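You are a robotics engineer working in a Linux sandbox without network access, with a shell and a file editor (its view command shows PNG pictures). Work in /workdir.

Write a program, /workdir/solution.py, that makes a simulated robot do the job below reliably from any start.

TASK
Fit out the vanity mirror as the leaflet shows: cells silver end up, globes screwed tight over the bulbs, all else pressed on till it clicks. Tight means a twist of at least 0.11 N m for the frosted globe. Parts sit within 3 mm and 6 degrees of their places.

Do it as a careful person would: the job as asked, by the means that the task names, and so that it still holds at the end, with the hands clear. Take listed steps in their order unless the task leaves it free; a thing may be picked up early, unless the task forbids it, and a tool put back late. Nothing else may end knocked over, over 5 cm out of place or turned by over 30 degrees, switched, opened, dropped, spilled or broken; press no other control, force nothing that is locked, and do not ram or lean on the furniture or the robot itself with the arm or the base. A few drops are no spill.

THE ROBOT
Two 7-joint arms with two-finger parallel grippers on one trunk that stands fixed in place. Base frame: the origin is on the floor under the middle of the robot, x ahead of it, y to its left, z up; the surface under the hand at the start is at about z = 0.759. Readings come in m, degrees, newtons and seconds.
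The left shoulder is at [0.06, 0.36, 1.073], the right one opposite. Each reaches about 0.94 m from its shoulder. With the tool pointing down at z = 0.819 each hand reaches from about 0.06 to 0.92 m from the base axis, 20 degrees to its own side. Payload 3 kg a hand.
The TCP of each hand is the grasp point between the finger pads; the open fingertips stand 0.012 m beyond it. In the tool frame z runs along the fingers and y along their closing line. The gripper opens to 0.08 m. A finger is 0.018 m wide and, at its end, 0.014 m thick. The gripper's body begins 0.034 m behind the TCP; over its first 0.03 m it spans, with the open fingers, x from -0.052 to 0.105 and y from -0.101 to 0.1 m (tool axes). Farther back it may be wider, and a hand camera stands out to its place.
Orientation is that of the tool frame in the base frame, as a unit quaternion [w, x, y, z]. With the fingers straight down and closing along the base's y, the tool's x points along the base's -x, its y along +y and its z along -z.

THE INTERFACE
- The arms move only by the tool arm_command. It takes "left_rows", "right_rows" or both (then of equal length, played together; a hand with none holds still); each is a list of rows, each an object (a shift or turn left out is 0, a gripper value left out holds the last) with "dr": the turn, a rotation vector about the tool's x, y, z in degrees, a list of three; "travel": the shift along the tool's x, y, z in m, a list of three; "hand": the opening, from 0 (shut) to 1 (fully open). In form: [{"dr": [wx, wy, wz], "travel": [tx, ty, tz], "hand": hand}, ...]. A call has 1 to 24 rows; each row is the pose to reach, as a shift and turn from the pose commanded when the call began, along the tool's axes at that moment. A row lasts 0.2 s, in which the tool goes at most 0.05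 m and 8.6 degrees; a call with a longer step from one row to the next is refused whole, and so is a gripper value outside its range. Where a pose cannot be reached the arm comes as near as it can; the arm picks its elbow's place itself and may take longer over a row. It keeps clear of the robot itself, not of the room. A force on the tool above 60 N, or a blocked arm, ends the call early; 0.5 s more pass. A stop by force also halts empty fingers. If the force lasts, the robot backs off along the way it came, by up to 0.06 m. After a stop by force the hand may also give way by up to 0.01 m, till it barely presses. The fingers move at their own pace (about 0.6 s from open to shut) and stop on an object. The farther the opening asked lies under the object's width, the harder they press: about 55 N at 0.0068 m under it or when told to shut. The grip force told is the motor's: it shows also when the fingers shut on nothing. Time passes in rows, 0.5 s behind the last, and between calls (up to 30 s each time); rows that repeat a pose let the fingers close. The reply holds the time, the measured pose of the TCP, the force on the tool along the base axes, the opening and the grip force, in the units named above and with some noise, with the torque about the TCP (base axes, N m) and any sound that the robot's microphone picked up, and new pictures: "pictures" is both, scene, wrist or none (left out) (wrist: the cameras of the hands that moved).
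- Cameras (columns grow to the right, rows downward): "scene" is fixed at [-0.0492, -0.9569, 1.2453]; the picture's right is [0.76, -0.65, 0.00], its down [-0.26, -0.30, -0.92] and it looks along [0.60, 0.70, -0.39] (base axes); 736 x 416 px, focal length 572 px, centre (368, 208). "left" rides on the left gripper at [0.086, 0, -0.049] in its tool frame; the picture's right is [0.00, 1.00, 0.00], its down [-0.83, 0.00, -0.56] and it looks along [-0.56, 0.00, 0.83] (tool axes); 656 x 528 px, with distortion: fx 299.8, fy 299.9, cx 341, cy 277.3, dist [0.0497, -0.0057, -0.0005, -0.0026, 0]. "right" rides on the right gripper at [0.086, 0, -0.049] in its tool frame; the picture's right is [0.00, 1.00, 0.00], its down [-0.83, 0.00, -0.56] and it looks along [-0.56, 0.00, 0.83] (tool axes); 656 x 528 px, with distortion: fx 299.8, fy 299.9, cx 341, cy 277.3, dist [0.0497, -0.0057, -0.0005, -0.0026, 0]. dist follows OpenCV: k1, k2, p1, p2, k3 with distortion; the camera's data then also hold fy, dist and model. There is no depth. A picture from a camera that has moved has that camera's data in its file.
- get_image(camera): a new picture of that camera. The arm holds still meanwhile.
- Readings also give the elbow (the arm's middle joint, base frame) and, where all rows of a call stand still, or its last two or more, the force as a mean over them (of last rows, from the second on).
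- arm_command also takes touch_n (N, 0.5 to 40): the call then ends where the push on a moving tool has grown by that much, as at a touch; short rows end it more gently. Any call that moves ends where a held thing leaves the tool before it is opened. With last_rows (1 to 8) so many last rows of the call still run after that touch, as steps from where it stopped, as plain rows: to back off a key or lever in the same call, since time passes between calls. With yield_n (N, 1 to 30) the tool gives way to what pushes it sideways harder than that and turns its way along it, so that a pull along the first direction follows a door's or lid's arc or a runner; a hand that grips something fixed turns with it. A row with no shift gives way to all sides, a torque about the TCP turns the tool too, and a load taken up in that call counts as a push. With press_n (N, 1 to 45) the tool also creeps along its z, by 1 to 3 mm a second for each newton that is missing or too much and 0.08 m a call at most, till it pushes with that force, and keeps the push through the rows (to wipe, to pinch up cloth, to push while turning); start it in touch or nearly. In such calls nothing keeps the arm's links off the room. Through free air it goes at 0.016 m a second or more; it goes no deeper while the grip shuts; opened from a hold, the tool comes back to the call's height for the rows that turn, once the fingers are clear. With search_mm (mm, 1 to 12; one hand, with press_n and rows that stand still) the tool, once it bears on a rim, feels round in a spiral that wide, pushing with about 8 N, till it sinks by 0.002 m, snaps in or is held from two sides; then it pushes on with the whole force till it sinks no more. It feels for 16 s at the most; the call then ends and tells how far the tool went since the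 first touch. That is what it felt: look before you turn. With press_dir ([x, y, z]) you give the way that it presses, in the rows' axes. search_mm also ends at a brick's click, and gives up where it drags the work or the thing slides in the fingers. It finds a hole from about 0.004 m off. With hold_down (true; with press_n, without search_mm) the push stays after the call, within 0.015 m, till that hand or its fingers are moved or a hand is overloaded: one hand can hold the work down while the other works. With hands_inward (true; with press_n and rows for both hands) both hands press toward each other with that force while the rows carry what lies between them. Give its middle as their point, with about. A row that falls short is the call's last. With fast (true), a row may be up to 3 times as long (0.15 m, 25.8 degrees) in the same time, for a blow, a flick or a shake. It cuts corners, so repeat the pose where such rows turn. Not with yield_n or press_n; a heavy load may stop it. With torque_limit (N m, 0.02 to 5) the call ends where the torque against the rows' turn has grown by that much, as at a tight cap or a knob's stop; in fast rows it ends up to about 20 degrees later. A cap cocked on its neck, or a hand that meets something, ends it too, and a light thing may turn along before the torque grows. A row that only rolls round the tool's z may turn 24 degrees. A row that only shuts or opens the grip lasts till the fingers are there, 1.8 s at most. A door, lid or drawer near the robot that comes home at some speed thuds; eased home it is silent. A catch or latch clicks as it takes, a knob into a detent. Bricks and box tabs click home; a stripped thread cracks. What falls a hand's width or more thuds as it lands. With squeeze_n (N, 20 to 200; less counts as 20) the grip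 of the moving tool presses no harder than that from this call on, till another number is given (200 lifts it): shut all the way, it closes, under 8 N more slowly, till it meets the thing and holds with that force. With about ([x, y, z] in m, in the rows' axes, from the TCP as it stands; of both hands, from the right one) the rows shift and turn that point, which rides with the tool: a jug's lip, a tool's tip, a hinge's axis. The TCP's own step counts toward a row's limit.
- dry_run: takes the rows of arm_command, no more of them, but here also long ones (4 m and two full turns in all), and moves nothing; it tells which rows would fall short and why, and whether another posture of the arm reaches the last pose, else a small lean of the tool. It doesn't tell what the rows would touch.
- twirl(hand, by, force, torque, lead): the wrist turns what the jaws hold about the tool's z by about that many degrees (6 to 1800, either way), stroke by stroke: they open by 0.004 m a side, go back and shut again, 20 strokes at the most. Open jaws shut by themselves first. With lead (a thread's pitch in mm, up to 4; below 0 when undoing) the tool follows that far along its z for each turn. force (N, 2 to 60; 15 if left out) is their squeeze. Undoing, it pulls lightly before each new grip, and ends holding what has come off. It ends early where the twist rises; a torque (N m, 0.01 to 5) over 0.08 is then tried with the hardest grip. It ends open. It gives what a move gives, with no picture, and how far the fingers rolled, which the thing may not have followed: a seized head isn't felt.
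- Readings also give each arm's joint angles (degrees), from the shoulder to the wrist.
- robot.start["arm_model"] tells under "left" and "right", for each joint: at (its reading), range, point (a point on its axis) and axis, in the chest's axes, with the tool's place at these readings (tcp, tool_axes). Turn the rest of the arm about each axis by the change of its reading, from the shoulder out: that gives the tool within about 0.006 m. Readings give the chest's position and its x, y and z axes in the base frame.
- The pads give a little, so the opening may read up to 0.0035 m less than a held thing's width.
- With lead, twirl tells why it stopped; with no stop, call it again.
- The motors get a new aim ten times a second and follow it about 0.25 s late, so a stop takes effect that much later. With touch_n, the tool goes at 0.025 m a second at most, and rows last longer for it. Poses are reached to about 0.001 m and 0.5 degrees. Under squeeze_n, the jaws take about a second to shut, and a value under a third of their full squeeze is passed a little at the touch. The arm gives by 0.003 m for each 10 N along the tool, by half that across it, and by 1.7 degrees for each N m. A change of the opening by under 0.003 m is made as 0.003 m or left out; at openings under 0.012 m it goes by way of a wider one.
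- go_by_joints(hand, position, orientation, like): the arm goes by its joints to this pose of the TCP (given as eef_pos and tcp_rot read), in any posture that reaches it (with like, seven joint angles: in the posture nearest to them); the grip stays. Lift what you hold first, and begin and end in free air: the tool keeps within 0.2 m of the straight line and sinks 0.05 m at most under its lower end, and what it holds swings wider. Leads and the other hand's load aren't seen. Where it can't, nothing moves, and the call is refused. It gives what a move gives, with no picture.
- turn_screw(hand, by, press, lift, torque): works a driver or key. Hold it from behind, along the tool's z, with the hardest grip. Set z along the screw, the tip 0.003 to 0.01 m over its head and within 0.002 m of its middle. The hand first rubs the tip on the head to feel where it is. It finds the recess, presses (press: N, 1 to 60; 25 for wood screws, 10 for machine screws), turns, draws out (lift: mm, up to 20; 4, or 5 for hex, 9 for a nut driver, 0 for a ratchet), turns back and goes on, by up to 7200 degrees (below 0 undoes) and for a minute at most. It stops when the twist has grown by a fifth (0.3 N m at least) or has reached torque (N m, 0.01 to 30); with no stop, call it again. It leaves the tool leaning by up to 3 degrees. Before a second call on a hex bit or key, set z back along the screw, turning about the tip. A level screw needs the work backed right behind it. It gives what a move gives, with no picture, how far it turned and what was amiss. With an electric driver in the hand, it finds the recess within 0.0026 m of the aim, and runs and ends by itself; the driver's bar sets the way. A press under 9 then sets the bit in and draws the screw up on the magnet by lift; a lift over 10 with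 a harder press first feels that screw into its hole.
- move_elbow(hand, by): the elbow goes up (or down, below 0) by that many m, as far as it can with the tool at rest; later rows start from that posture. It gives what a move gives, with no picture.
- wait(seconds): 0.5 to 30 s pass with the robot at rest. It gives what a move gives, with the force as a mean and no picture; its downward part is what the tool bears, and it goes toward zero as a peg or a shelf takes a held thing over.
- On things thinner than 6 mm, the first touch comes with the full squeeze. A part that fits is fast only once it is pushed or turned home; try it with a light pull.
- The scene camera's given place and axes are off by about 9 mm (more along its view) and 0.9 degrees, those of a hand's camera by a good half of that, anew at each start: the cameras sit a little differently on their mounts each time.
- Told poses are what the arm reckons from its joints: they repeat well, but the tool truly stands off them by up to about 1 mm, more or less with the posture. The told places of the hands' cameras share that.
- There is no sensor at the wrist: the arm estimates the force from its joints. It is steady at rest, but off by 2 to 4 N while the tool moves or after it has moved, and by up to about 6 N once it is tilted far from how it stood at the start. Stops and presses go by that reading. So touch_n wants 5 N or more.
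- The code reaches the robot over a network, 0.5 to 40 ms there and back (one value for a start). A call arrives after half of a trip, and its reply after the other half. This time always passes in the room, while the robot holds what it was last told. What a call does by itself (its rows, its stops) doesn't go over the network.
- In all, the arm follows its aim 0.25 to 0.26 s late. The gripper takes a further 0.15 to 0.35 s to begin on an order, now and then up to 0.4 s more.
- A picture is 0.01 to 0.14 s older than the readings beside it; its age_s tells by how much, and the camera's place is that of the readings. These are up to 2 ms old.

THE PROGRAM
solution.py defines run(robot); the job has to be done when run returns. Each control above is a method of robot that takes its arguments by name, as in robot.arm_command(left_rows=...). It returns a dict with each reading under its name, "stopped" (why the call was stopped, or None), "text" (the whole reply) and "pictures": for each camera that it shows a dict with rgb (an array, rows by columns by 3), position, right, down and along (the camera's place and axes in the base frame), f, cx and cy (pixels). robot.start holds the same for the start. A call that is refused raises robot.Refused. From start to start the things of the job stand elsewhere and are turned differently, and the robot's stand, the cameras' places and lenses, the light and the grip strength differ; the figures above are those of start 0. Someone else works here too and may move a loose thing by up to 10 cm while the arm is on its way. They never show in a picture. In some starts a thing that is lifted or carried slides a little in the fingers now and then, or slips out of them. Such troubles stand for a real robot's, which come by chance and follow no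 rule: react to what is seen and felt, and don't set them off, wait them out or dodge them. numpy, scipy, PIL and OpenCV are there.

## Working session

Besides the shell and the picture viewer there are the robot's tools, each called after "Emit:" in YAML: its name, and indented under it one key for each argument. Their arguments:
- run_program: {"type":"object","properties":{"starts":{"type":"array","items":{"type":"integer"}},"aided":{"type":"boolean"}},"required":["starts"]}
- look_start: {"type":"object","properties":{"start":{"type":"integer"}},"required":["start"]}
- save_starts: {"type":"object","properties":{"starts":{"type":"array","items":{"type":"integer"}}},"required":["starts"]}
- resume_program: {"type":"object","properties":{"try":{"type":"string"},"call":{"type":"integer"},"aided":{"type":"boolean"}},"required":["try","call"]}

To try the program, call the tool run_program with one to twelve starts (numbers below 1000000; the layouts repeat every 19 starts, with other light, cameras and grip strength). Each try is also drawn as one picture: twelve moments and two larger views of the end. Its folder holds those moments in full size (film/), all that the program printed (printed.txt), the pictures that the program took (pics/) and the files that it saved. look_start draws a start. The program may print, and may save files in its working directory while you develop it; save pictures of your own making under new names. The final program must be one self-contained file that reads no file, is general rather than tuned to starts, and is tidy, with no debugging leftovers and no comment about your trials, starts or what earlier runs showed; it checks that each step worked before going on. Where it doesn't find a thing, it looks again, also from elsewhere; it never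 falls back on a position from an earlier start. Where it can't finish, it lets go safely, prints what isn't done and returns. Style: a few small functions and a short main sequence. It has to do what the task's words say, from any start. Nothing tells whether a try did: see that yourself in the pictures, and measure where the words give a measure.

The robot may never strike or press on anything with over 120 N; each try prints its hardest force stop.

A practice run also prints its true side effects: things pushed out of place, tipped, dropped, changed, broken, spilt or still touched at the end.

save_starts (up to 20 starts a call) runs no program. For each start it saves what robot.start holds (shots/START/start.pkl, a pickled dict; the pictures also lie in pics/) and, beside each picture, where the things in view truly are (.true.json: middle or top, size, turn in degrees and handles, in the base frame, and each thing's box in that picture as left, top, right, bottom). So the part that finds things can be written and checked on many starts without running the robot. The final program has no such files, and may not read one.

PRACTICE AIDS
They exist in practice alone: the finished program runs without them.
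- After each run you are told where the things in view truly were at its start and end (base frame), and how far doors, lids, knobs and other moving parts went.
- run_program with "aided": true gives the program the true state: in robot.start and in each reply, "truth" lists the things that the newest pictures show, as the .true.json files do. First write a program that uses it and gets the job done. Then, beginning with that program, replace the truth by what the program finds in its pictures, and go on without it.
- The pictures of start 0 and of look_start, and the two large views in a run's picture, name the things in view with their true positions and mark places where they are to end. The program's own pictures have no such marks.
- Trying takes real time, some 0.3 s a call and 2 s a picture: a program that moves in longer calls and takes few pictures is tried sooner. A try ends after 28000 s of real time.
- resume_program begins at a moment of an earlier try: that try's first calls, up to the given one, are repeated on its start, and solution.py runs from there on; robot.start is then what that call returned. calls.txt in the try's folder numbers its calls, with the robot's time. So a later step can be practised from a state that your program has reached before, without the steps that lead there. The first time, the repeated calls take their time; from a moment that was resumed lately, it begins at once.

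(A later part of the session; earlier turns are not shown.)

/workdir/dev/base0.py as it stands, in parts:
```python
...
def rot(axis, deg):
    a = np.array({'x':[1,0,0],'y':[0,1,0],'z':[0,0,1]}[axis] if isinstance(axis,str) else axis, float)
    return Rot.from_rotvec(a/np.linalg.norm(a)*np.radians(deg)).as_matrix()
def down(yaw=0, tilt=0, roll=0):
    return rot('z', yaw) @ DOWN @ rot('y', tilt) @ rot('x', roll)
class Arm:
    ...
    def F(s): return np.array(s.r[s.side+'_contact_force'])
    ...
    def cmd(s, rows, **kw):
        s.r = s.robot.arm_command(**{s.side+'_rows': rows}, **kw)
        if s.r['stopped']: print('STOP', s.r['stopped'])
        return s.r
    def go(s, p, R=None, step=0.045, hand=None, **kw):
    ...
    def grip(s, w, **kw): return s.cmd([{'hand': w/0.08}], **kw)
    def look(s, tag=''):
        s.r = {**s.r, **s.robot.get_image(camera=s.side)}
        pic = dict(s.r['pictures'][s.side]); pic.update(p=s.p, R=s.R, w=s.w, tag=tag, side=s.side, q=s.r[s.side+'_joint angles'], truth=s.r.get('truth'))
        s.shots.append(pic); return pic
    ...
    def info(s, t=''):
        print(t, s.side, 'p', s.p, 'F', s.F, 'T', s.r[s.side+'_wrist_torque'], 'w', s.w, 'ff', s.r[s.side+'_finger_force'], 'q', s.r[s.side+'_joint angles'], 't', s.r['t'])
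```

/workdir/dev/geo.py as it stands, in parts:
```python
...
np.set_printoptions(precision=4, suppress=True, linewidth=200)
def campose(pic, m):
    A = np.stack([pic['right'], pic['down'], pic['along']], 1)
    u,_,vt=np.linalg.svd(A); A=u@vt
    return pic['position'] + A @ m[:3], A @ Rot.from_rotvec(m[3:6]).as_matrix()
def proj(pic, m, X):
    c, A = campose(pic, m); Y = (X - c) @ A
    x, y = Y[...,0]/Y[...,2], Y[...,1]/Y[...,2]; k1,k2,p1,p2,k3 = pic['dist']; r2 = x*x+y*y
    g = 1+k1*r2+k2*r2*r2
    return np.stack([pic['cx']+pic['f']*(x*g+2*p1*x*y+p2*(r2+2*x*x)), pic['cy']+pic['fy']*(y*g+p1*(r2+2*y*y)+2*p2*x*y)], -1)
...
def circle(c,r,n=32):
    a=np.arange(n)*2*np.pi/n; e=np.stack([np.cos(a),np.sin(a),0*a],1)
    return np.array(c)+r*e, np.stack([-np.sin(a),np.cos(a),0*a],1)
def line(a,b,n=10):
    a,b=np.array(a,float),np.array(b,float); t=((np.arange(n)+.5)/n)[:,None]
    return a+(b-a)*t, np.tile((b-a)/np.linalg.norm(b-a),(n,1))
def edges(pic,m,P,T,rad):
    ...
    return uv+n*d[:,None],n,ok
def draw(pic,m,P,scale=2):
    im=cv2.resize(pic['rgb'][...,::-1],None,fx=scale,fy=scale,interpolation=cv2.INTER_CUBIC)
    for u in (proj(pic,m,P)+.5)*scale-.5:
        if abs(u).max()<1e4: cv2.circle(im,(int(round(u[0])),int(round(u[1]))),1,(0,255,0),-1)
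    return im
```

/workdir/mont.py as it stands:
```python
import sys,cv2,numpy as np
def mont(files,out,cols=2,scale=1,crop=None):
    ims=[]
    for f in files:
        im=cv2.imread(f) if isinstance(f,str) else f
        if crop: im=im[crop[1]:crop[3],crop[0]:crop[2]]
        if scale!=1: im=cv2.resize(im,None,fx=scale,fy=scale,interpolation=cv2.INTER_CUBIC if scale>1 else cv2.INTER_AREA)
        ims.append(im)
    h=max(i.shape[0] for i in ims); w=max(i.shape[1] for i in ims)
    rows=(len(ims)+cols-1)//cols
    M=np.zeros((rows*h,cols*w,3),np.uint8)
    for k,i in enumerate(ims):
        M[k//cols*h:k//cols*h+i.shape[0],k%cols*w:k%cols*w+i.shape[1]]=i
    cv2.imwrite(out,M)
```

View /workdir/v/a.png

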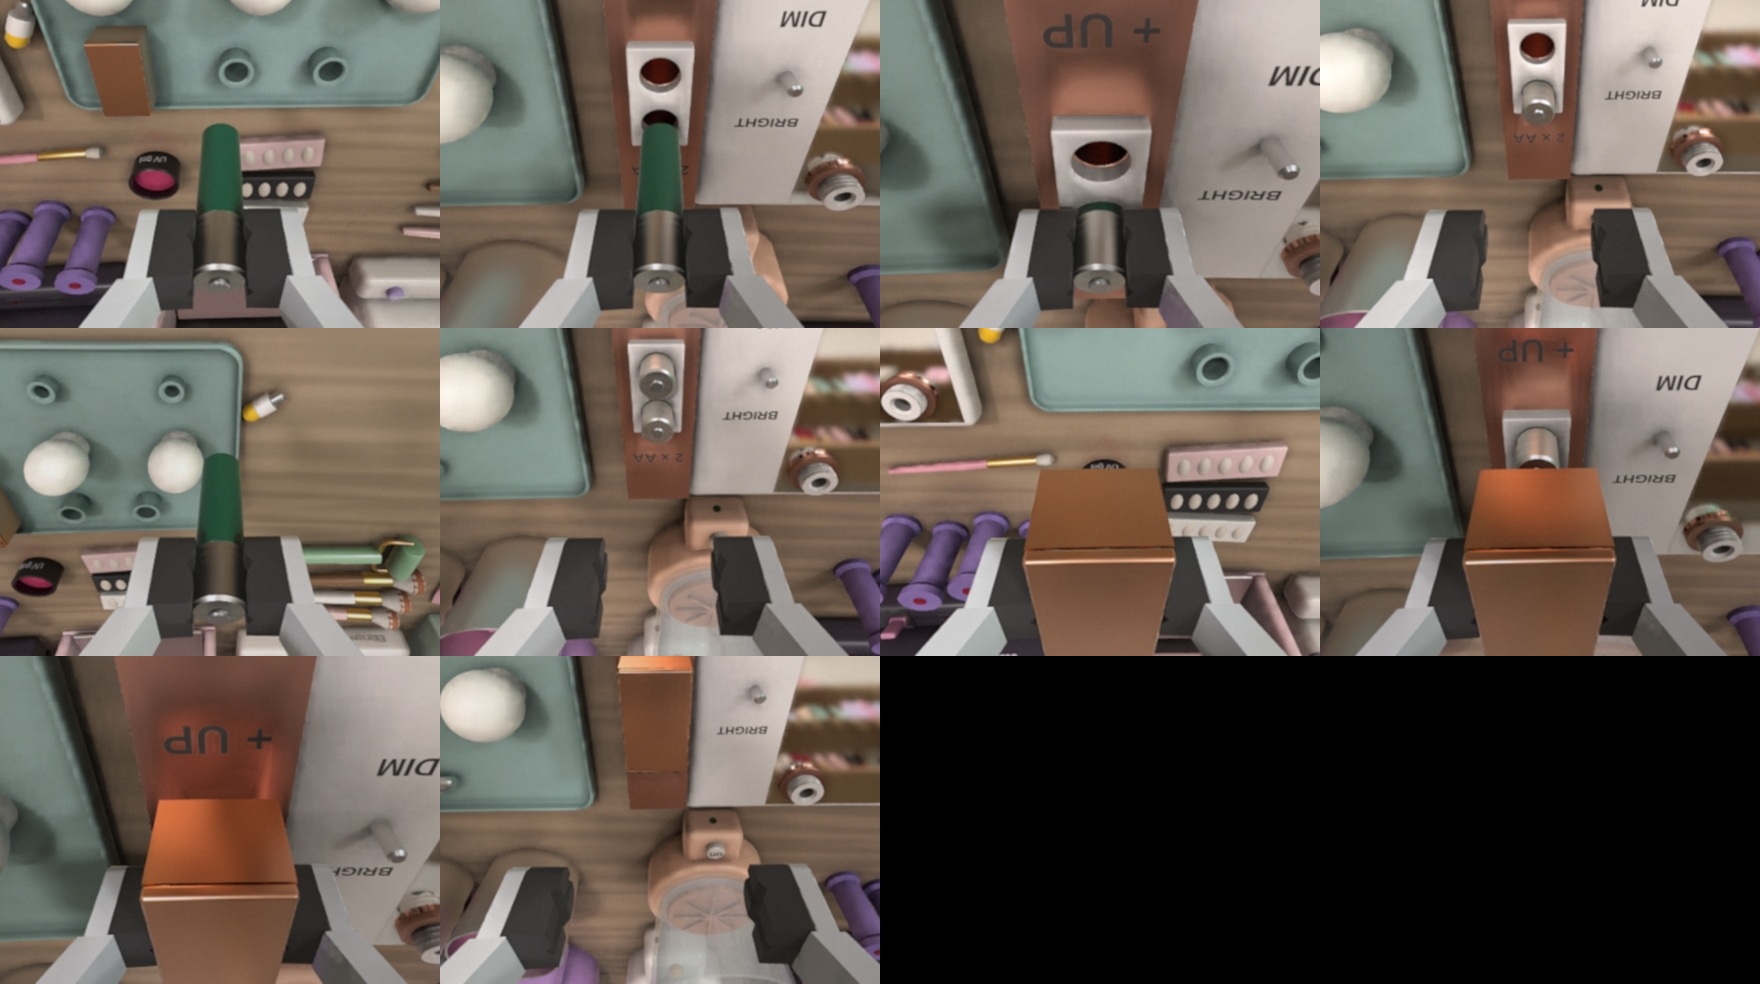

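```bash
cd /workdir
cat > dev/kin.py <<'E'
import numpy as np, pickle
from scipy.spatial.transform import Rotation as Rot
from scipy.optimize import least_squares
S=pickle.load(open('/workdir/shots/0/start.pkl','rb'))
def fk(side,q,pts=False):
    m=S['arm_model'][side]; R=np.eye(3); t=np.array(S['chest position']); P=[]
    for a,p,q0,qi in zip(m['axis'],m['point'],m['at'],q):
        P.append(R@p+t)
        Q=Rot.from_rotvec(np.array(a)*np.radians(qi-q0)).as_matrix(); t=t+R@(p-Q@p); R=R@Q
    if pts: return np.array(P)
    return R@m['tcp']+t, R@np.array(m['tool_axes']).T
def ik(side,p,R,q0=None,w=1e-3):
    m=S['arm_model'][side]; rg=np.array(m['range']); q0=np.array(m['at'] if q0 is None else q0); mid=rg.mean(1)
    def res(q):
        a,B=fk(side,q); return np.r_[(a-p)*100,Rot.from_matrix(R.T@B).as_rotvec()*20,w*(q-mid)/(rg[:,1]-rg[:,0])*30]
    s=least_squares(res,np.clip(q0,rg[:,0]+1,rg[:,1]-1),bounds=(rg[:,0],rg[:,1]),max_nfev=60)
    return s.x, np.linalg.norm(s.fun[:6])
E
cat > dev/k1.py <<'E'
import sys; sys.path.insert(0,'/workdir/dev')
from kin import *; from base0 import down,rot
np.set_printoptions(precision=0,suppress=True)
for tilt in (0,-10,-20):
  for z in (0.77,0.82,0.90):
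    q=None
    for r in np.arange(0.7,1.0,0.01):
        q,e=ik('left',np.array([0.06+r,0.36,z]),down(0,tilt),q)
        if e>0.05: break
    print(tilt,z,'reach',round(r-0.01,2))
for name,side,R in [('R y-horiz camdown','right',down(-90,90)),('R y-horiz camup','right',down(90,-90)),('R 45 camdown','right',down(-90,45)),('R 45 camup','right',down(90,-45)),('L 45 camup','left',down(-90,-45)),('L 45 camdown','left',down(90,45)),('R fwd camup','right',down(0,-90)),
   ('R horiz camfront','right',down(0,0,90)),('R horiz camfront-','right',down(0,0,-90))]:
  for p in ([0.45,0.05,0.9],[0.6,0.05,0.9]):
    q,e=ik(side,np.array(p),R); print(name,p,'z',R[:,2].round(1)*10,q,round(e,2),'wristz',fk(side,q,True)[5,2].round(2)*100)
E
python3 dev/k1.py
```

```text
0 0.77 reach 0.8
0 0.82 reach 0.8
0 0.9 reach 0.8
-10 0.77 reach 0.83
-10 0.82 reach 0.83
-10 0.9 reach 0.84
-20 0.77 reach 0.86
-20 0.82 reach 0.86
-20 0.9 reach 0.87
R y-horiz camdown [0.45, 0.05, 0.9] z [-0. 10. -0.] [  8.  28.  21. 134. 113.  73.  14.] 0.0 wristz 99.0
R y-horiz camdown [0.6, 0.05, 0.9] z [-0. 10. -0.] [  3.  43.  22. 108. 100.  68.  27.] 0.0 wristz 98.0
R y-horiz camup [0.45, 0.05, 0.9] z [ 0. 10. -0.] [   9.   28.   20.  134.  113.   73. -166.] 0.0 wristz 99.0
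R y-horiz camup [0.6, 0.05, 0.9] z [ 0. 10. -0.] [   1.   43.   24.  108.   99.   67. -153.] 0.0 wristz 98.0
R 45 camdown [0.45, 0.05, 0.9] z [-0.  7. -7.] [ 25.  15.  19. 132.  89.  27.  52.] 0.0 wristz 108.0
R 45 camdown [0.6, 0.05, 0.9] z [-0.  7. -7.] [ 18.  31.  16. 109.  65.  33.  66.] 0.0 wristz 107.0
R 45 camup [0.45, 0.05, 0.9] z [ 0.  7. -7.] [  19.   16.   26.  132.   87.   25. -128.] 0.0 wristz 108.0
R 45 camup [0.6, 0.05, 0.9] z [ 0.  7. -7.] [  -1.   36.   38.  111.   49.   24. -105.] 0.0 wristz 106.0
L 45 camup [0.45, 0.05, 0.9] z [ 0. -7. -7.] [  18.    7.   14.  143.   86.   35. -134.] 0.0 wristz 109.00000000000001
L 45 camup [0.6, 0.05, 0.9] z [ 0. -7. -7.] [ -15.   30.   41.  120.   51.   30. -114.] 0.0 wristz 107.0
L 45 camdown [0.45, 0.05, 0.9] z [-0. -7. -7.] [ 19.   7.  13. 142.  86.  35.  46.] 0.0 wristz 109.00000000000001
L 45 camdown [0.6, 0.05, 0.9] z [-0. -7. -7.] [ 17.  24.   7. 118.  68.  41.  57.] 0.0 wristz 108.0
R fwd camup [0.45, 0.05, 0.9] z [10.  0. -0.] [-37. -99. 106. 139. -11.   3. 119.] 0.84 wristz 95.0
R fwd camup [0.6, 0.05, 0.9] z [10.  0. -0.] [ -14.   70.   65.  121. -164.   99.  119.] 1.71 wristz 96.0
R horiz camfront [0.45, 0.05, 0.9] z [  0. -10.  -0.] [ 66.  73.  -9.  47. -41. 137.  47.] 0.0 wristz 96.0
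R horiz camfront [0.6, 0.05, 0.9] z [  0. -10.  -0.] [ 69.  96. -70.  27.  -3. 122.  19.] 4.32 wristz 94.0
R horiz camfront- [0.45, 0.05, 0.9] z [ 0. 10. -0.] [ 11.  28.  18. 134. 114.  74. -76.] 0.0 wristz 99.0
R horiz camfront- [0.6, 0.05, 0.9] z [ 0. 10. -0.] [  9.  41.  15. 108. 103.  71. -62.] 0.0 wristz 98.0
```

```bash
cd /workdir
python3 - <<'E'
s=open('/workdir/dev/geo.py').read()
s=s[s.index('def campose'):s.index('def draw')]
open('/workdir/dev/base1.py','w').write("from scipy.optimize import least_squares\n"+s+'''
M={'left':np.array([-0.4152,-3.5011,10.5112,2.2255,11.8559,6.9631])/1000,'right':np.array([-3.7484,1.2236,4.9323,1.581,3.6143,0.9709])/1000}
def fmodel():
    parts=[]
    for i in (-1,1):
        for j in (-1,0,1):
            c=np.array([i*69,j*78,0.]); parts+=[circle(c,10),circle(c+[0,0,-1.5],4.3,16),circle(c+[0,0,-10.3],14.7)]
        parts+=[line([i*89,-98,-11],[i*89,104,-11],20),line([i*79.8,-192.1,0.8],[i*79.8,-155.1,0.8])]
    for y in (-98,104): parts+=[line([-89,y,-11],[89,y,-11],20)]
    for y in (-192.1,-155.1): parts+=[line([-80,y,0.8],[80,y,0.8],20)]
    return np.vstack([p[0] for p in parts])/1000,np.vstack([p[1] for p in parts])
FX=np.array([0.57967,0.18102,0.79217,0.0555])
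def track(pic):
    P0,T0=fmodel(); m=M[pic['side']]; x=FX.copy()
    def mod(x): R=rot('z',np.degrees(x[3])); return P0@R.T+x[:3],T0@R.T
    for rad in (8,5,3,2):
        q,n,ok=edges(pic,m,*mod(x),rad)
        x=least_squares(lambda x:((proj(pic,m,mod(x)[0][ok])-q[ok])*n[ok]).sum(1),x,loss='cauchy',f_scale=rad/5,x_scale=1e-3).x
    del pic['img']; FX[:]=x; print('frame',x*1000)
def W(x,y,z): return FX[:3]+rot('z',np.degrees(FX[3]))@np.array([x,y,z])/1000
def extra(r): return [l for l in r['text'].split('\\n') if not l.startswith(('left','right','chest','t:'))]
def fine(a,p,R=None):
    a.go(p,R); a.cmd([{}]); a.go(p,R)
def show(a,t=''): print(t,'z %.1f'%((a.p[2]-FX[2])*1000),'xy',(a.p-FX[:3])@rot('z',np.degrees(FX[3]))[:,:2]*1000,'F',a.F,'T',a.r[a.side+'_wrist_torque'],'w',a.w,a.r[a.side+'_finger_force'],'t',a.r['t'],extra(a.r))
def descend(a,dist,step=0.002,lim=30):
    F0=a.F
    for k in range(int(dist/step)):
        a.cmd([{'travel':[0,0,step]}]*2); show(a)
        if (a.F-F0)[2]>lim or a.r['stopped'] or 'heard' in a.r['text']: break
def pick(a,p,R,w,sq=200):
    a.go(np.array([p[0],p[1],0.88]),R,hand=w/0.08); fine(a,np.array(p)+[0,0,0.03],R); a.go(p,R,step=0.02)
    a.grip(0,squeeze_n=sq); show(a,'gripped'); a.go(np.array([p[0],p[1],0.88]),R); a.look('held')
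def tr(a,name): print([(t['centre'],t['yaw'],t['tilt']) for t in a.r['truth'] if name in t['name']])
''')
s=open('/workdir/dev/base0.py').read()
s=s.replace("        if s.r['stopped']: print('STOP', s.r['stopped'])\n","")
open('/workdir/dev/base0.py','w').write(s)
E
cat > dev/e4.py <<'E'
def run(robot):
    L, Rr = Arm(robot,'left'), Arm(robot,'right'); R=down(3.18)
    L.go([0.45,0.4,1.0]); Rr.r=L.r
    pick(Rr,[0.546,-0.198,0.778],R,0.04)
    Rr.go(W(0,-120,90),R); track(Rr.look('over')); fine(Rr,W(0,-120,20),R); show(Rr)
    Rr.cmd([{'travel':[0,0,0.002*k]} for k in range(1,12)],touch_n=6); show(Rr,'touch')
    Rr.cmd([{}]*8,press_n=40); show(Rr,'press')
    Rr.cmd([{}]*8,press_n=40); show(Rr,'press')
    Rr.grip(0.04); Rr.go(W(0,-120,90),R); Rr.look('after'); tr(Rr,'knob')
    pick(Rr,[0.669,-0.2,0.778],R,0.065)
    Rr.go(W(0,39,90),R); track(Rr.look('over')); fine(Rr,W(0,39,16),R); show(Rr)
    Rr.cmd([{'travel':[0,0,0.002*k]} for k in range(1,12)],touch_n=6); show(Rr,'touch')
    Rr.cmd([{}]*3,press_n=40,search_mm=4); show(Rr,'search')
    Rr.grip(0.06); Rr.go(W(0,39,90),R); Rr.look('after'); tr(Rr,'magn')
    Rr.go([0.4,-0.25,1.0]); L.r=Rr.r
    pick(L,[0.509,0.367,0.792],R,0.03)
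    L.go(W(-69,78,90),R); track(L.look('over')); fine(L,W(-69,78,32),R); show(L)
    L.cmd([{'travel':[0,0,0.002*k]} for k in range(1,12)],touch_n=6); show(L,'touch')
    descend(L,0.02,0.0015,42)
    L.grip(0.03); L.go(W(-69,78,90),R); L.look('after'); tr(L,'bulb')
    pick(L,[0.561,0.37,0.788],R,0.055)
    L.go(W(-69,78,90),R); track(L.look('over')); fine(L,W(-69,78,50),R); show(L); L.look('above')
    L.cmd([{'travel':[0,0,0.002*k]} for k in range(1,24)],touch_n=6); show(L,'touch'); L.look('on')
    for k in range(6):
        L.r=robot.twirl(hand='left',by=180,force=20,lead=2.0,torque=0.15); show(L,'twirl'); L.info(); L.look('tw'); tr(L,'globe')
    L.go(W(-69,78,90),R); L.look('after')
    pickle.dump(L.shots+Rr.shots, open('shots.pkl','wb'))
E
cat dev/base0.py dev/base1.py dev/e4.py > solution.py; tail -2 runs/006_start0/calls.txt
```

```text
107 120.2 s arm_command
108 120.2 s get_image
```

Emit:
resume_program:
  try: "006_start0"
  call: 107
  aided: true

```text
start 0: the program ran to its end; ended at 236 s after 99 calls; force stops 1, the hardest at 78 N; side effects: none; picture: runs/007_start0/film.png
truly, at the start (base frame, m): vanity mirror frame middle [0.581, 0.14, 0.779], turned -87.0 degrees; battery cell middle [0.48, 0.555, 0.789], turned 54.0 degrees; battery cell middle [0.598, 0.43, 0.789], turned 81.0 degrees; small bulb middle [0.674, -0.142, 0.771], turned -76.0 degrees; small bulb middle [0.597, 0.314, 0.766], turned -26.0 degrees; small bulb middle [0.496, -0.042, 0.766], turned 170.0 degrees; small bulb middle [0.509, 0.367, 0.78], turned -87.0 degrees; small bulb middle [0.538, -0.156, 0.771], turned 72.0 degrees; frosted globe middle [0.552, 0.529, 0.784], turned -87.0 degrees; frosted globe middle [0.602, -0.083, 0.784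], turned -88.0 degrees; frosted globe middle [0.556, 0.449, 0.784], turned -87.0 degrees; frosted globe middle [0.605, -0.163, 0.784], turned -88.0 degrees; frosted globe middle [0.561, 0.37, 0.784], turned -87.0 degrees; frosted globe middle [0.572, -0.265, 0.784], turned 13.0 degrees; battery cover middle [0.622, 0.373, 0.776], turned -87.0 degrees; dimmer knob middle [0.546, -0.198, 0.772], turned -134.0 degrees
truly, at the end (base frame, m): vanity mirror frame middle [0.578, 0.143, 0.779], turned -85.0 degrees; small bulb middle [0.67, -0.144, 0.771], turned -144.0 degrees; small bulb middle [0.597, 0.314, 0.766], turned -26.0 degrees; small bulb middle [0.496, -0.042, 0.766], turned 170.0 degrees; small bulb middle [0.541, 0.251, 0.788], turned 91.0 degrees; small bulb middle [0.539, -0.158, 0.771], turned -33.0 degrees; frosted globe middle [0.551, 0.529, 0.784], turned -87.0 degrees; frosted globe middle [0.602, -0.084, 0.784], turned -87.0 degrees; frosted globe middle [0.555, 0.449, 0.784], turned -87.0 degrees; frosted globe middle [0.606, -0.164, 0.784], turned -87.0 degrees; frosted globe middle [0.515, 0.396, 0.784], turned -75.0 degrees; frosted globe middle [0.573, -0.266, 0.784], turned 14.0 degrees; battery cover middle [0.589, 0.011, 0.805], turned -86.0 degrees; dimmer knob middle [0.585, 0.065, 0.792], turned -134.0 degrees; magnifying mirror middle [0.571, 0.223, 0.791], turned -87.0 degrees; left bulb tray middle [0.563, 0.449, 0.769], turned -87.0 degrees
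 0.529, 0.784], -87.0, 0), ([0.602, -0.084, 0.784], -87.0, 0), ([0.555, 0.449, 0.784], -87.0, 0), ([0.606, -0.164, 0.784], -87.0, 0), ([0.515, 0.396, 0.784], -75.0, 0), ([0.573, -0.266, 0.784], 14.0, 0)]
twirl z 12.4 xy [-68.9265  77.8139] F [-1.6 -0.9 -1.1] T [0.15, -0.27, 0.03] w 0.0 37.1 t 229.4 ['stops so far: 1, the hardest at 78 N', 'fingers rolled: 0.0', 'strokes: 0', 'stopped: the jaws are shut, and hold nothing']
 left p [0.4995 0.2555 0.8047] F [-1.6 -0.9 -1.1] T [0.15, -0.27, 0.03] w 0.0 ff 37.1 q [11.2, 16.5, 1.9, 145.9, -0.8, 17.6, 17.1] t 229.4
[([0.551, 0.529, 0.784], -87.0, 0), ([0.602, -0.084, 0.784], -87.0, 0), ([0.555, 0.449, 0.784], -87.0, 0), ([0.606, -0.164, 0.784], -87.0, 0), ([0.515, 0.396, 0.784], -75.0, 0), ([0.573, -0.266, 0.784], 14.0, 0)]
twirl z 12.4 xy [-68.9265  77.8139] F [-1.6 -0.9 -1.1] T [0.15, -0.27, 0.04] w 0.0 37.8 t 231.5 ['stops so far: 1, the hardest at 78 N', 'fingers rolled: 0.0', 'strokes: 0', 'stopped: the jaws are shut, and hold nothing']
 left p [0.4995 0.2555 0.8047] F [-1.6 -0.9 -1.1] T [0.15, -0.27, 0.04] w 0.0 ff 37.8 q [11.2, 16.5, 1.9, 145.9, -0.8, 17.6, 17.1] t 231.5
[([0.551, 0.529, 0.784], -87.0, 0), ([0.602, -0.084, 0.784], -87.0, 0), ([0.555, 0.449, 0.784], -87.0, 0), ([0.606, -0.164, 0.784], -87.0, 0), ([0.515, 0.396, 0.784], -75.0, 0), ([0.573, -0.266, 0.784], 14.0, 0)]
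twirl z 12.4 xy [-68.9265  77.8139] F [-1.6 -0.9 -1.2] T [0.15, -0.27, 0.04] w 0.0 37.6 t 233.5 ['stops so far: 1, the hardest at 78 N', 'fingers rolled: 0.0', 'strokes: 0', 'stopped: the jaws are shut, and hold nothing']
 left p [0.4995 0.2555 0.8047] F [-1.6 -0.9 -1.2] T [0.15, -0.27, 0.04] w 0.0 ff 37.6 q [11.2, 16.5, 1.9, 145.9, -0.8, 17.6, 17.1] t 233.5
[([0.551, 0.529, 0.784], -87.0, 0), ([0.602, -0.084, 0.784], -87.0, 0), ([0.555, 0.449, 0.784], -87.0, 0), ([0.606, -0.164, 0.784], -87.0, 0), ([0.515, 0.396, 0.784], -75.0, 0), ([0.573, -0.266, 0.784], 14.0, 0)]
twirl z 12.4 xy [-68.9265  77.8139] F [-1.6 -0.7 -1.1] T [0.13, -0.28, 0.04] w 0.0 38.1 t 235.6 ['stops so far: 1, the hardest at 78 N', 'fingers rolled: 0.0', 'strokes: 0', 'stopped: the jaws are shut, and hold nothing']
 left p [0.4995 0.2555 0.8047] F [-1.6 -0.7 -1.1] T [0.13, -0.28, 0.04] w 0.0 ff 38.1 q [11.2, 16.5, 1.9, 145.9, -0.8, 17.6, 17.1] t 235.6
[([0.551, 0.529, 0.784], -87.0, 0), ([0.602, -0.084, 0.784], -87.0, 0), ([0.555, 0.449, 0.784], -87.0, 0), ([0.606, -0.164, 0.784], -87.0, 0), ([0.515, 0.396, 0.784], -75.0, 0), ([0.573, -0.266, 0.784], 14.0, 0)]
```

```bash
cd /workdir; grep -v '^twirl\|^ left\|^\[(\[0.55' runs/007_start0/printed.txt | sed 's/stops so far: 1, the hardest at 78 N//; s/the force on the tool changed.*//'| cut -c1-260; python3 -c "
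from mont import *
import pickle
S=pickle.load(open('runs/007_start0/shots.pkl','rb'))
S=[s for s in S if s['tag']!='tw']
ims=[s['rgb'][...,::-1].copy() for s in S]
print([(i,s['tag']) for i,s in enumerate(S)])
mont(ims,'v/a.png',5,0.8,(120,150,560,528))
"
```

```text
gripped z -7.2 xy [ -53.5724 -371.7206] F [-6.8  8.4 18.6] T [0.29, 0.04, 0.23] w 0.0223 54.6 t 129.2 ['']
frame [580.0311 180.1361 792.546   62.7177]
 z 20.0 xy [  -0.1377 -119.7629] F [-0.5 -0.2  0. ] T [0.01, -0.06, 0.13] w 0.0223 54.8 t 134.5 ['']
touch z 12.5 xy [   0.3738 -119.5946] F [-0.5  0.4  0.5] T [-0.03, 0.05, 0.04] w 0.0223 54.7 t 136.3 ['', "stopped in row 7 (right hand): 
press z 11.9 xy [   0.4862 -119.4013] F [-16.  -13.2  39.6] T [-0.16, 0.32, 0.03] w 0.0223 55.3 t 138.5 ['']
press z 11.9 xy [   0.4862 -119.4013] F [-15.9 -13.2  39.7] T [-0.17, 0.32, 0.03] w 0.0223 54.9 t 140.6 ['']
[([0.587, 0.061, 0.792], -135.0, 0)]
gripped z -7.3 xy [  66.4283 -384.0547] F [-2.8 -1.9 15.3] T [0.56, -0.14, 0.19] w 0.0464 54.8 t 150.6 ['']
frame [579.9163 180.3269 792.4927  62.6056]
 z 15.9 xy [-0.3474 39.4721] F [-0.7  1.   0.1] T [-0.17, 0.15, 0.14] w 0.0464 55.2 t 156.7 ['']
touch z 11.8 xy [ 0.3574 39.5281] F [-1.1  0.8  0.8] T [-0.12, -0.14, 0.02] w 0.0464 55.4 t 158.3 ['', "stopped in row 6 (right hand): 
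search z 11.3 xy [-5.281  42.2863] F [1.1 1.8 7.9] T [0.11, 0.12, 0.03] w 0.0463 54.8 t 175.4 ['the right tool went since the first touch: [-0.0059, 0.0024, -0.0001]', '']
[]
gripped z -0.7 xy [-59.2541 191.4553] F [-1.  -1.9 -1.8] T [0.19, -0.26, 0.02] w 0.0113 55.0 t 187.2 ['']
frame [578.8255 178.9087 789.4463  60.6624]
 z 31.9 xy [-68.8411  77.7078] F [-2.  -1.  -1.2] T [0.13, -0.12, 0.12] w 0.0113 55.3 t 191.7 ['']
touch z 30.4 xy [-68.2422  77.6714] F [-1.2 -2.2 -1.2] T [0.19, -0.01, -0.1] w 0.0113 55.1 t 192.9 ['', "stopped in row 4 (left hand): 
 z 30.4 xy [-68.1484  77.5655] F [-1.4 -2.2  0.7] T [0.2, 0.0, -0.11] w 0.0113 54.7 t 193.9 ['']
 z 30.4 xy [-67.7492  77.5413] F [-2.5 -1.9  5.4] T [0.23, 0.03, -0.1] w 0.0113 55.1 t 194.8 ['']
 z 30.6 xy [-67.5495  77.5291] F [-2.2 -2.9  7.4] T [0.19, 0.02, -0.12] w 0.0113 54.8 t 195.7 ['']
 z 30.6 xy [-67.4497  77.5231] F [-3.8 -2.5 12.2] T [0.21, 0.06, -0.1] w 0.0113 54.8 t 196.6 ['']
 z 30.6 xy [-67.2501  77.5109] F [-4.5 -2.3 14.7] T [0.23, 0.09, -0.1] w 0.0113 55.1 t 197.5 ['']
 z 30.6 xy [-67.2561  77.4111] F [-5.  -0.4 19.5] T [0.29, 0.1, -0.1] w 0.0113 55.2 t 198.4 ['']
 z 30.6 xy [-67.1563  77.4051] F [-5.9 -0.1 21.9] T [0.29, 0.12, -0.1] w 0.0113 55.3 t 199.3 ['']
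 z 30.5 xy [-66.869   77.1872] F [-6.9  0.2 26.6] T [0.31, 0.14, -0.15] w 0.0113 54.8 t 200.2 ['']
 z 30.5 xy [-66.869   77.1872] F [-6.5 -0.9 28.6] T [0.29, 0.12, -0.15] w 0.0113 55.6 t 201.2 ['']
 z 30.5 xy [-66.7752  77.0814] F [-8.2 -0.5 33.5] T [0.32, 0.15, -0.14] w 0.0113 54.8 t 202.1 ['']
 z 30.5 xy [-66.6754  77.0753] F [-9.2 -0.3 36.1] T [0.32, 0.17, -0.15] w 0.0113 54.5 t 203.0 ['']
 z 30.5 xy [-66.2701  77.1509] F [-10.2   0.   40.7] T [0.33, 0.19, -0.14] w 0.0113 54.9 t 203.9 ['']
 z 30.4 xy [-65.883  76.927] F [-10.    0.2  42.6] T [0.36, 0.26, -0.09] w 0.0112 54.9 t 204.8 ['']
[([0.67, -0.144, 0.771], -144.0, 90), ([0.597, 0.314, 0.766], -26.0, 90), ([0.496, -0.042, 0.766], 170.0, 90), ([0.541, 0.251, 0.788], 91.0, 90), ([0.539, -0.158, 0.771], -33.0, 90)]
gripped z -1.2 xy [ -5.9386 191.3032] F [-2.2 -1.7 -0.6] T [0.27, -0.06, -0.03] w 0.0 38.0 t 213.9 ['']
frame [574.6475 183.6758 792.2958  83.0996]
 z 49.4 xy [-68.7688  78.5032] F [-1.8 -1.8 -2. ] T [0.19, -0.26, 0.03] w 0.0 37.1 t 218.4 ['']
touch z 12.4 xy [-69.1258  77.8305] F [-1.6 -0.8 -1. ] T [0.14, -0.27, 0.04] w 0.0 37.6 t 223.3 ['', "stopped in row 22 (left hand): 
[(0, 'held'), (1, 'over'), (2, 'after'), (3, 'held'), (4, 'over'), (5, 'above'), (6, 'on'), (7, 'after'), (8, 'held'), (9, 'over'), (10, 'after'), (11, 'held'), (12, 'over'), (13, 'after')]
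```

View /workdir/v/a.png

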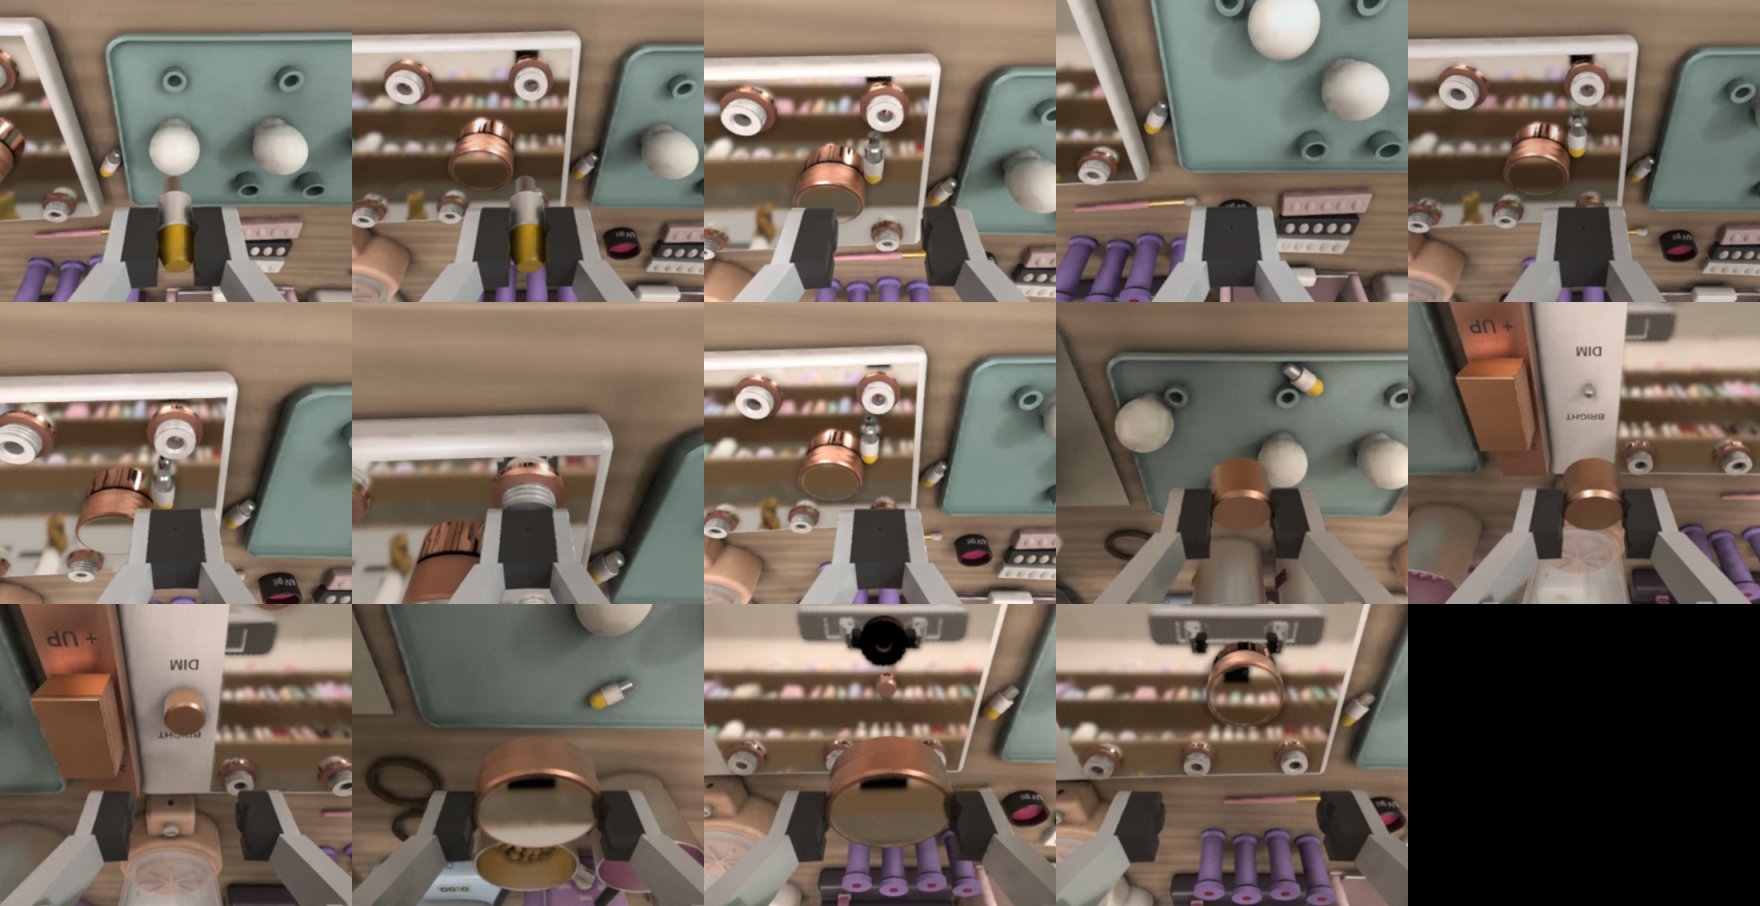

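```bash
cd /workdir; sed -n '108,135p' runs/007_start0/calls.txt | tr '\n' ';'; cat >> dev/base1.py <<'E'

def press(a, top=55, step=0.001):
    F0=a.F.copy()
    for k in range(40):
        d=a.F-F0; side=np.array([d[0],d[1],0])*0.00012
        t=a.R.T@(side+[0,0,-step]); a.cmd([{'travel':t.tolist()}]); show(a,'p')
        if 'heard' in a.r['text'] or a.r['stopped'] or (a.F-F0)[2]>top: break
def track2(pic):
    P0,T0=fmodel(); m=M[pic['side']]; g=cv2.GaussianBlur(pic['rgb'].astype(np.float32),(0,0),1.2)
    gx,gy=cv2.Sobel(g,-1,1,0)/8,cv2.Sobel(g,-1,0,1)/8; best=[]
    for dx in np.arange(-12,13,1.5):
      for dy in np.arange(-12,13,1.5):
        for da in np.arange(-3,3.1,1):
            x=FX+[dx/1000,dy/1000,0,np.radians(da)]; R=rot('z',np.degrees(x[3])); P=P0@R.T+x[:3]
            uv=proj(pic,m,P); t=proj(pic,m,P+1e-4*T0@R.T)-uv; t/=np.linalg.norm(t,axis=1,keepdims=True); u=np.round(uv).astype(int); ok=(u[:,0]>0)&(u[:,0]<656)&(u[:,1]>0)&(u[:,1]<385); u=u[ok]; t=t[ok]
            best.append((np.minimum(np.linalg.norm(gx[u[:,1],u[:,0]]*t[:,1:]-gy[u[:,1],u[:,0]]*t[:,:1],axis=1),20).mean(),list(x)))
    FX[:]=max(best)[1]; track(pic)
E
cat > dev/e5.py <<'E'
def run(robot):
    L, Rr = Arm(robot,'left'), Arm(robot,'right'); R=down(3.5)
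    FX[:]=[0.58003,0.18014,0.79255,0.0627]
    show(Rr); press(Rr,55,0.0012)
    Rr.grip(0.04); Rr.go(W(0,-120,90),R); Rr.look('after'); tr(Rr,'knob')
    Rr.go([0.62,-0.2,0.88]); Rr.look('x')
    pick(Rr,[0.669,-0.2,0.778],down(50),0.058)
    Rr.go(W(0,39,90),R); track2(Rr.look('over')); fine(Rr,W(0,39,16),R); show(Rr)
    Rr.cmd([{'travel':[0,0,0.002*k]} for k in range(1,12)],touch_n=6); show(Rr,'touch')
    press(Rr,55,0.0012)
    Rr.grip(0.06); Rr.go(W(0,39,90),R); Rr.look('after'); tr(Rr,'magn')
    Rr.go([0.4,-0.25,1.0]); L.r=Rr.r
    pick(L,[0.509,0.367,0.792],R,0.03)
    L.go(W(-69,78,90),R); track2(L.look('over')); fine(L,W(-69,78,32),R); show(L)
    L.cmd([{'travel':[0,0,0.002*k]} for k in range(1,12)],touch_n=6); show(L,'touch')
    press(L,55,0.0012)
    L.grip(0.03); L.go(W(-69,78,90),R); L.look('after'); tr(L,'bulb')
    L.go([0.53,0.40,0.90]); L.look('x'); tr(L,'globe')
    pickle.dump(L.shots+Rr.shots, open('shots.pkl','wb'))
E
cat dev/base0.py dev/base1.py dev/e5.py > solution.py
```

```text
108 122.8 s arm_command;109 124.7 s arm_command;110 125.6 s arm_command;111 126.3 s arm_command;112 127.0 s arm_command;113 127.9 s arm_command;114 129.2 s arm_command;115 130.3 s arm_command;116 130.3 s get_image;117 132.1 s arm_command;118 132.1 s get_image;119 133.1 s arm_command;120 133.8 s arm_command;121 134.5 s arm_command;122 136.3 s arm_command;123 138.5 s arm_command;124 140.6 s arm_command;125 142.5 s arm_command;126 143.4 s arm_command;127 143.4 s get_image;128 145.6 s arm_command;129 146.5 s arm_command;130 147.2 s arm_command;131 147.9 s arm_command;132 148.8 s arm_command;133 150.6 s arm_command;134 151.7 s arm_command;135 151.8 s get_image;
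```

Emit:
resume_program:
  try: "007_start0"
  call: 122
  aided: true

```text
start 0: the program ran to its end; ended at 213 s after 89 calls; force stops 0; side effects: none; picture: runs/008_start0/film.png
truly, at the start (base frame, m): vanity mirror frame middle [0.581, 0.14, 0.779], turned -87.0 degrees; battery cell middle [0.48, 0.555, 0.789], turned 54.0 degrees; battery cell middle [0.598, 0.43, 0.789], turned 81.0 degrees; small bulb middle [0.674, -0.142, 0.771], turned -76.0 degrees; small bulb middle [0.597, 0.314, 0.766], turned -26.0 degrees; small bulb middle [0.496, -0.042, 0.766], turned 170.0 degrees; small bulb middle [0.509, 0.367, 0.78], turned -87.0 degrees; small bulb middle [0.538, -0.156, 0.771], turned 72.0 degrees; frosted globe middle [0.552, 0.529, 0.784], turned -87.0 degrees; frosted globe middle [0.602, -0.083, 0.784], turned -88.0 degrees; frosted globe middle [0.556, 0.449, 0.784], turned -87.0 degrees; frosted globe middle [0.605, -0.163, 0.784], turned -88.0 degrees; frosted globe middle [0.561, 0.37, 0.784], turned -87.0 degrees; frosted globe middle [0.572, -0.265, 0.784], turned 13.0 degrees; battery cover middle [0.622, 0.373, 0.776], turned -87.0 degrees; dimmer knob middle [0.546, -0.198, 0.772], turned -134.0 degrees
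truly, at the end (base frame, m): vanity mirror frame middle [0.583, 0.133, 0.779], turned -85.0 degrees; small bulb middle [0.512, 0.589, 0.766], turned 38.0 degrees; small bulb middle [0.675, -0.142, 0.771], turned 14.0 degrees; small bulb middle [0.597, 0.314, 0.766], turned -26.0 degrees; small bulb middle [0.496, -0.042, 0.766], turned 170.0 degrees; small bulb middle [0.505, 0.246, 0.798], turned -86.0 degrees; small bulb middle [0.539, -0.158, 0.771], turned -33.0 degrees; frosted globe middle [0.552, 0.53, 0.784], turned -87.0 degrees; frosted globe middle [0.602, -0.084, 0.784], turned -87.0 degrees; frosted globe middle [0.555, 0.45, 0.784], turned -87.0 degrees; frosted globe middle [0.605, -0.163, 0.784], turned -87.0 degrees; frosted globe middle [0.559, 0.37, 0.784], turned -87.0 degrees; frosted globe middle [0.573, -0.266, 0.784], turned 14.0 degrees; battery cover middle [0.594, 0.001, 0.805], turned -86.0 degrees; dimmer knob middle [0.59, 0.055, 0.791], turned -134.0 degrees; magnifying mirror middle [0.577, 0.213, 0.79], turned -133.0 degrees
truly, parts that move: brush washer button slides from 0 (shut) to 4 (open) mm: -0 at the start, -0 to -0 on the way, -0 at the end; brush washer disc turns from 0 (shut) to 360 (open) degrees: 0 at the start, 0 to 0 on the way, 0 at the end; hair clip drawer slides from 0 (shut) to 343 (open) mm: 0 at the start, 0 to 0 on the way, 0 at the end; pencil drawer slides from 0 (shut) to 343 (open) mm: 0 at the start, 0 to 0 on the way, 0 at the end
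o far: 1, the hardest at 78 N']
p z 7.9 xy [ 1.4063 39.6209] F [-1.9 -2.9 31.9] T [-0.06, 0.24, 0.12] w 0.0464 55.4 t 183.5 ['stops so far: 1, the hardest at 78 N']
p z 7.0 xy [ 0.9011 39.5519] F [ 1.4  1.  30.3] T [-0.12, 0.16, 0.04] w 0.0464 55.2 t 184.3 ['heard: snap', 'stops so far: 1, the hardest at 78 N']
[([0.577, 0.219, 0.79], -134.0, 0)]
gripped z -0.1 xy [-58.7435 191.6156] F [-0.5 -3.3 -1.9] T [0.38, 0.01, 0.08] w 0.0112 54.7 t 197.2 ['stops so far: 1, the hardest at 78 N']
frame [579.5654 179.3926 792.5106  62.6429]
 z 31.9 xy [-69.6241  77.9189] F [-1.3 -1.1 -2.7] T [0.25, -0.03, 0.03] w 0.0112 54.9 t 202.0 ['stops so far: 1, the hardest at 78 N']
touch z 25.3 xy [-69.3184  77.9999] F [-1.3 -0.4 -1.4] T [0.06, -0.12, -0.05] w 0.0112 55.0 t 203.8 ['stops so far: 1, the hardest at 78 N', "stopped in row 6 (left hand): the force on the tool changed by as much as was asked; the commanded pose now lies on the row's line, as far along as the tool got"]
p z 24.2 xy [-69.019   77.9811] F [-1.1 -0.4 -1.9] T [0.05, -0.1, 0.05] w 0.0112 55.3 t 204.5 ['stops so far: 1, the hardest at 78 N']
p z 23.3 xy [-69.1063  78.187 ] F [-1.5 -0.8 -1.9] T [0.1, -0.09, 0.2] w 0.0112 54.8 t 205.2 ['stops so far: 1, the hardest at 78 N']
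p z 21.7 xy [-68.9192  77.9748] F [-0.7 -1.  -1.6] T [0.16, -0.12, 0.11] w 0.0112 55.0 t 205.9 ['stops so far: 1, the hardest at 78 N']
p z 20.5 xy [-69.0315  77.7815] F [-0.9 -1.  -1.9] T [0.26, -0.14, 0.13] w 0.0112 55.2 t 206.6 ['stops so far: 1, the hardest at 78 N']
p z 19.5 xy [-69.0065  78.1807] F [-1.4 -0.9 -1.1] T [0.19, -0.18, 0.08] w 0.0112 55.2 t 207.3 ['stops so far: 1, the hardest at 78 N']
p z 19.5 xy [-69.0127  78.0809] F [-1.4 -0.9  0.5] T [0.2, -0.16, 0.06] w 0.0112 54.7 t 208.1 ['stops so far: 1, the hardest at 78 N']
p z 19.3 xy [-68.8131  78.0684] F [-1.5  1.3  5.4] T [0.25, -0.15, 0.03] w 0.0112 55.1 t 208.8 ['stops so far: 1, the hardest at 78 N']
p z 18.3 xy [-68.9939  78.3803] F [-5.1 -0.3  7.1] T [0.36, -0.12, -0.01] w 0.0112 55.3 t 209.5 ['heard: snap', 'stops so far: 1, the hardest at 78 N']
[([0.675, -0.142, 0.771], 14.0, 90), ([0.597, 0.314, 0.766], -26.0, 90), ([0.496, -0.042, 0.766], 170.0, 90), ([0.505, 0.246, 0.798], -86.0, 0), ([0.539, -0.158, 0.771], -33.0, 90), ([0.563, 0.45, 0.769], -87.0, 0)]
[([0.552, 0.53, 0.784], -87.0, 0), ([0.602, -0.084, 0.784], -87.0, 0), ([0.555, 0.45, 0.784], -87.0, 0), ([0.605, -0.163, 0.784], -87.0, 0), ([0.559, 0.37, 0.784], -87.0, 0), ([0.573, -0.266, 0.784], 14.0, 0)]
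```

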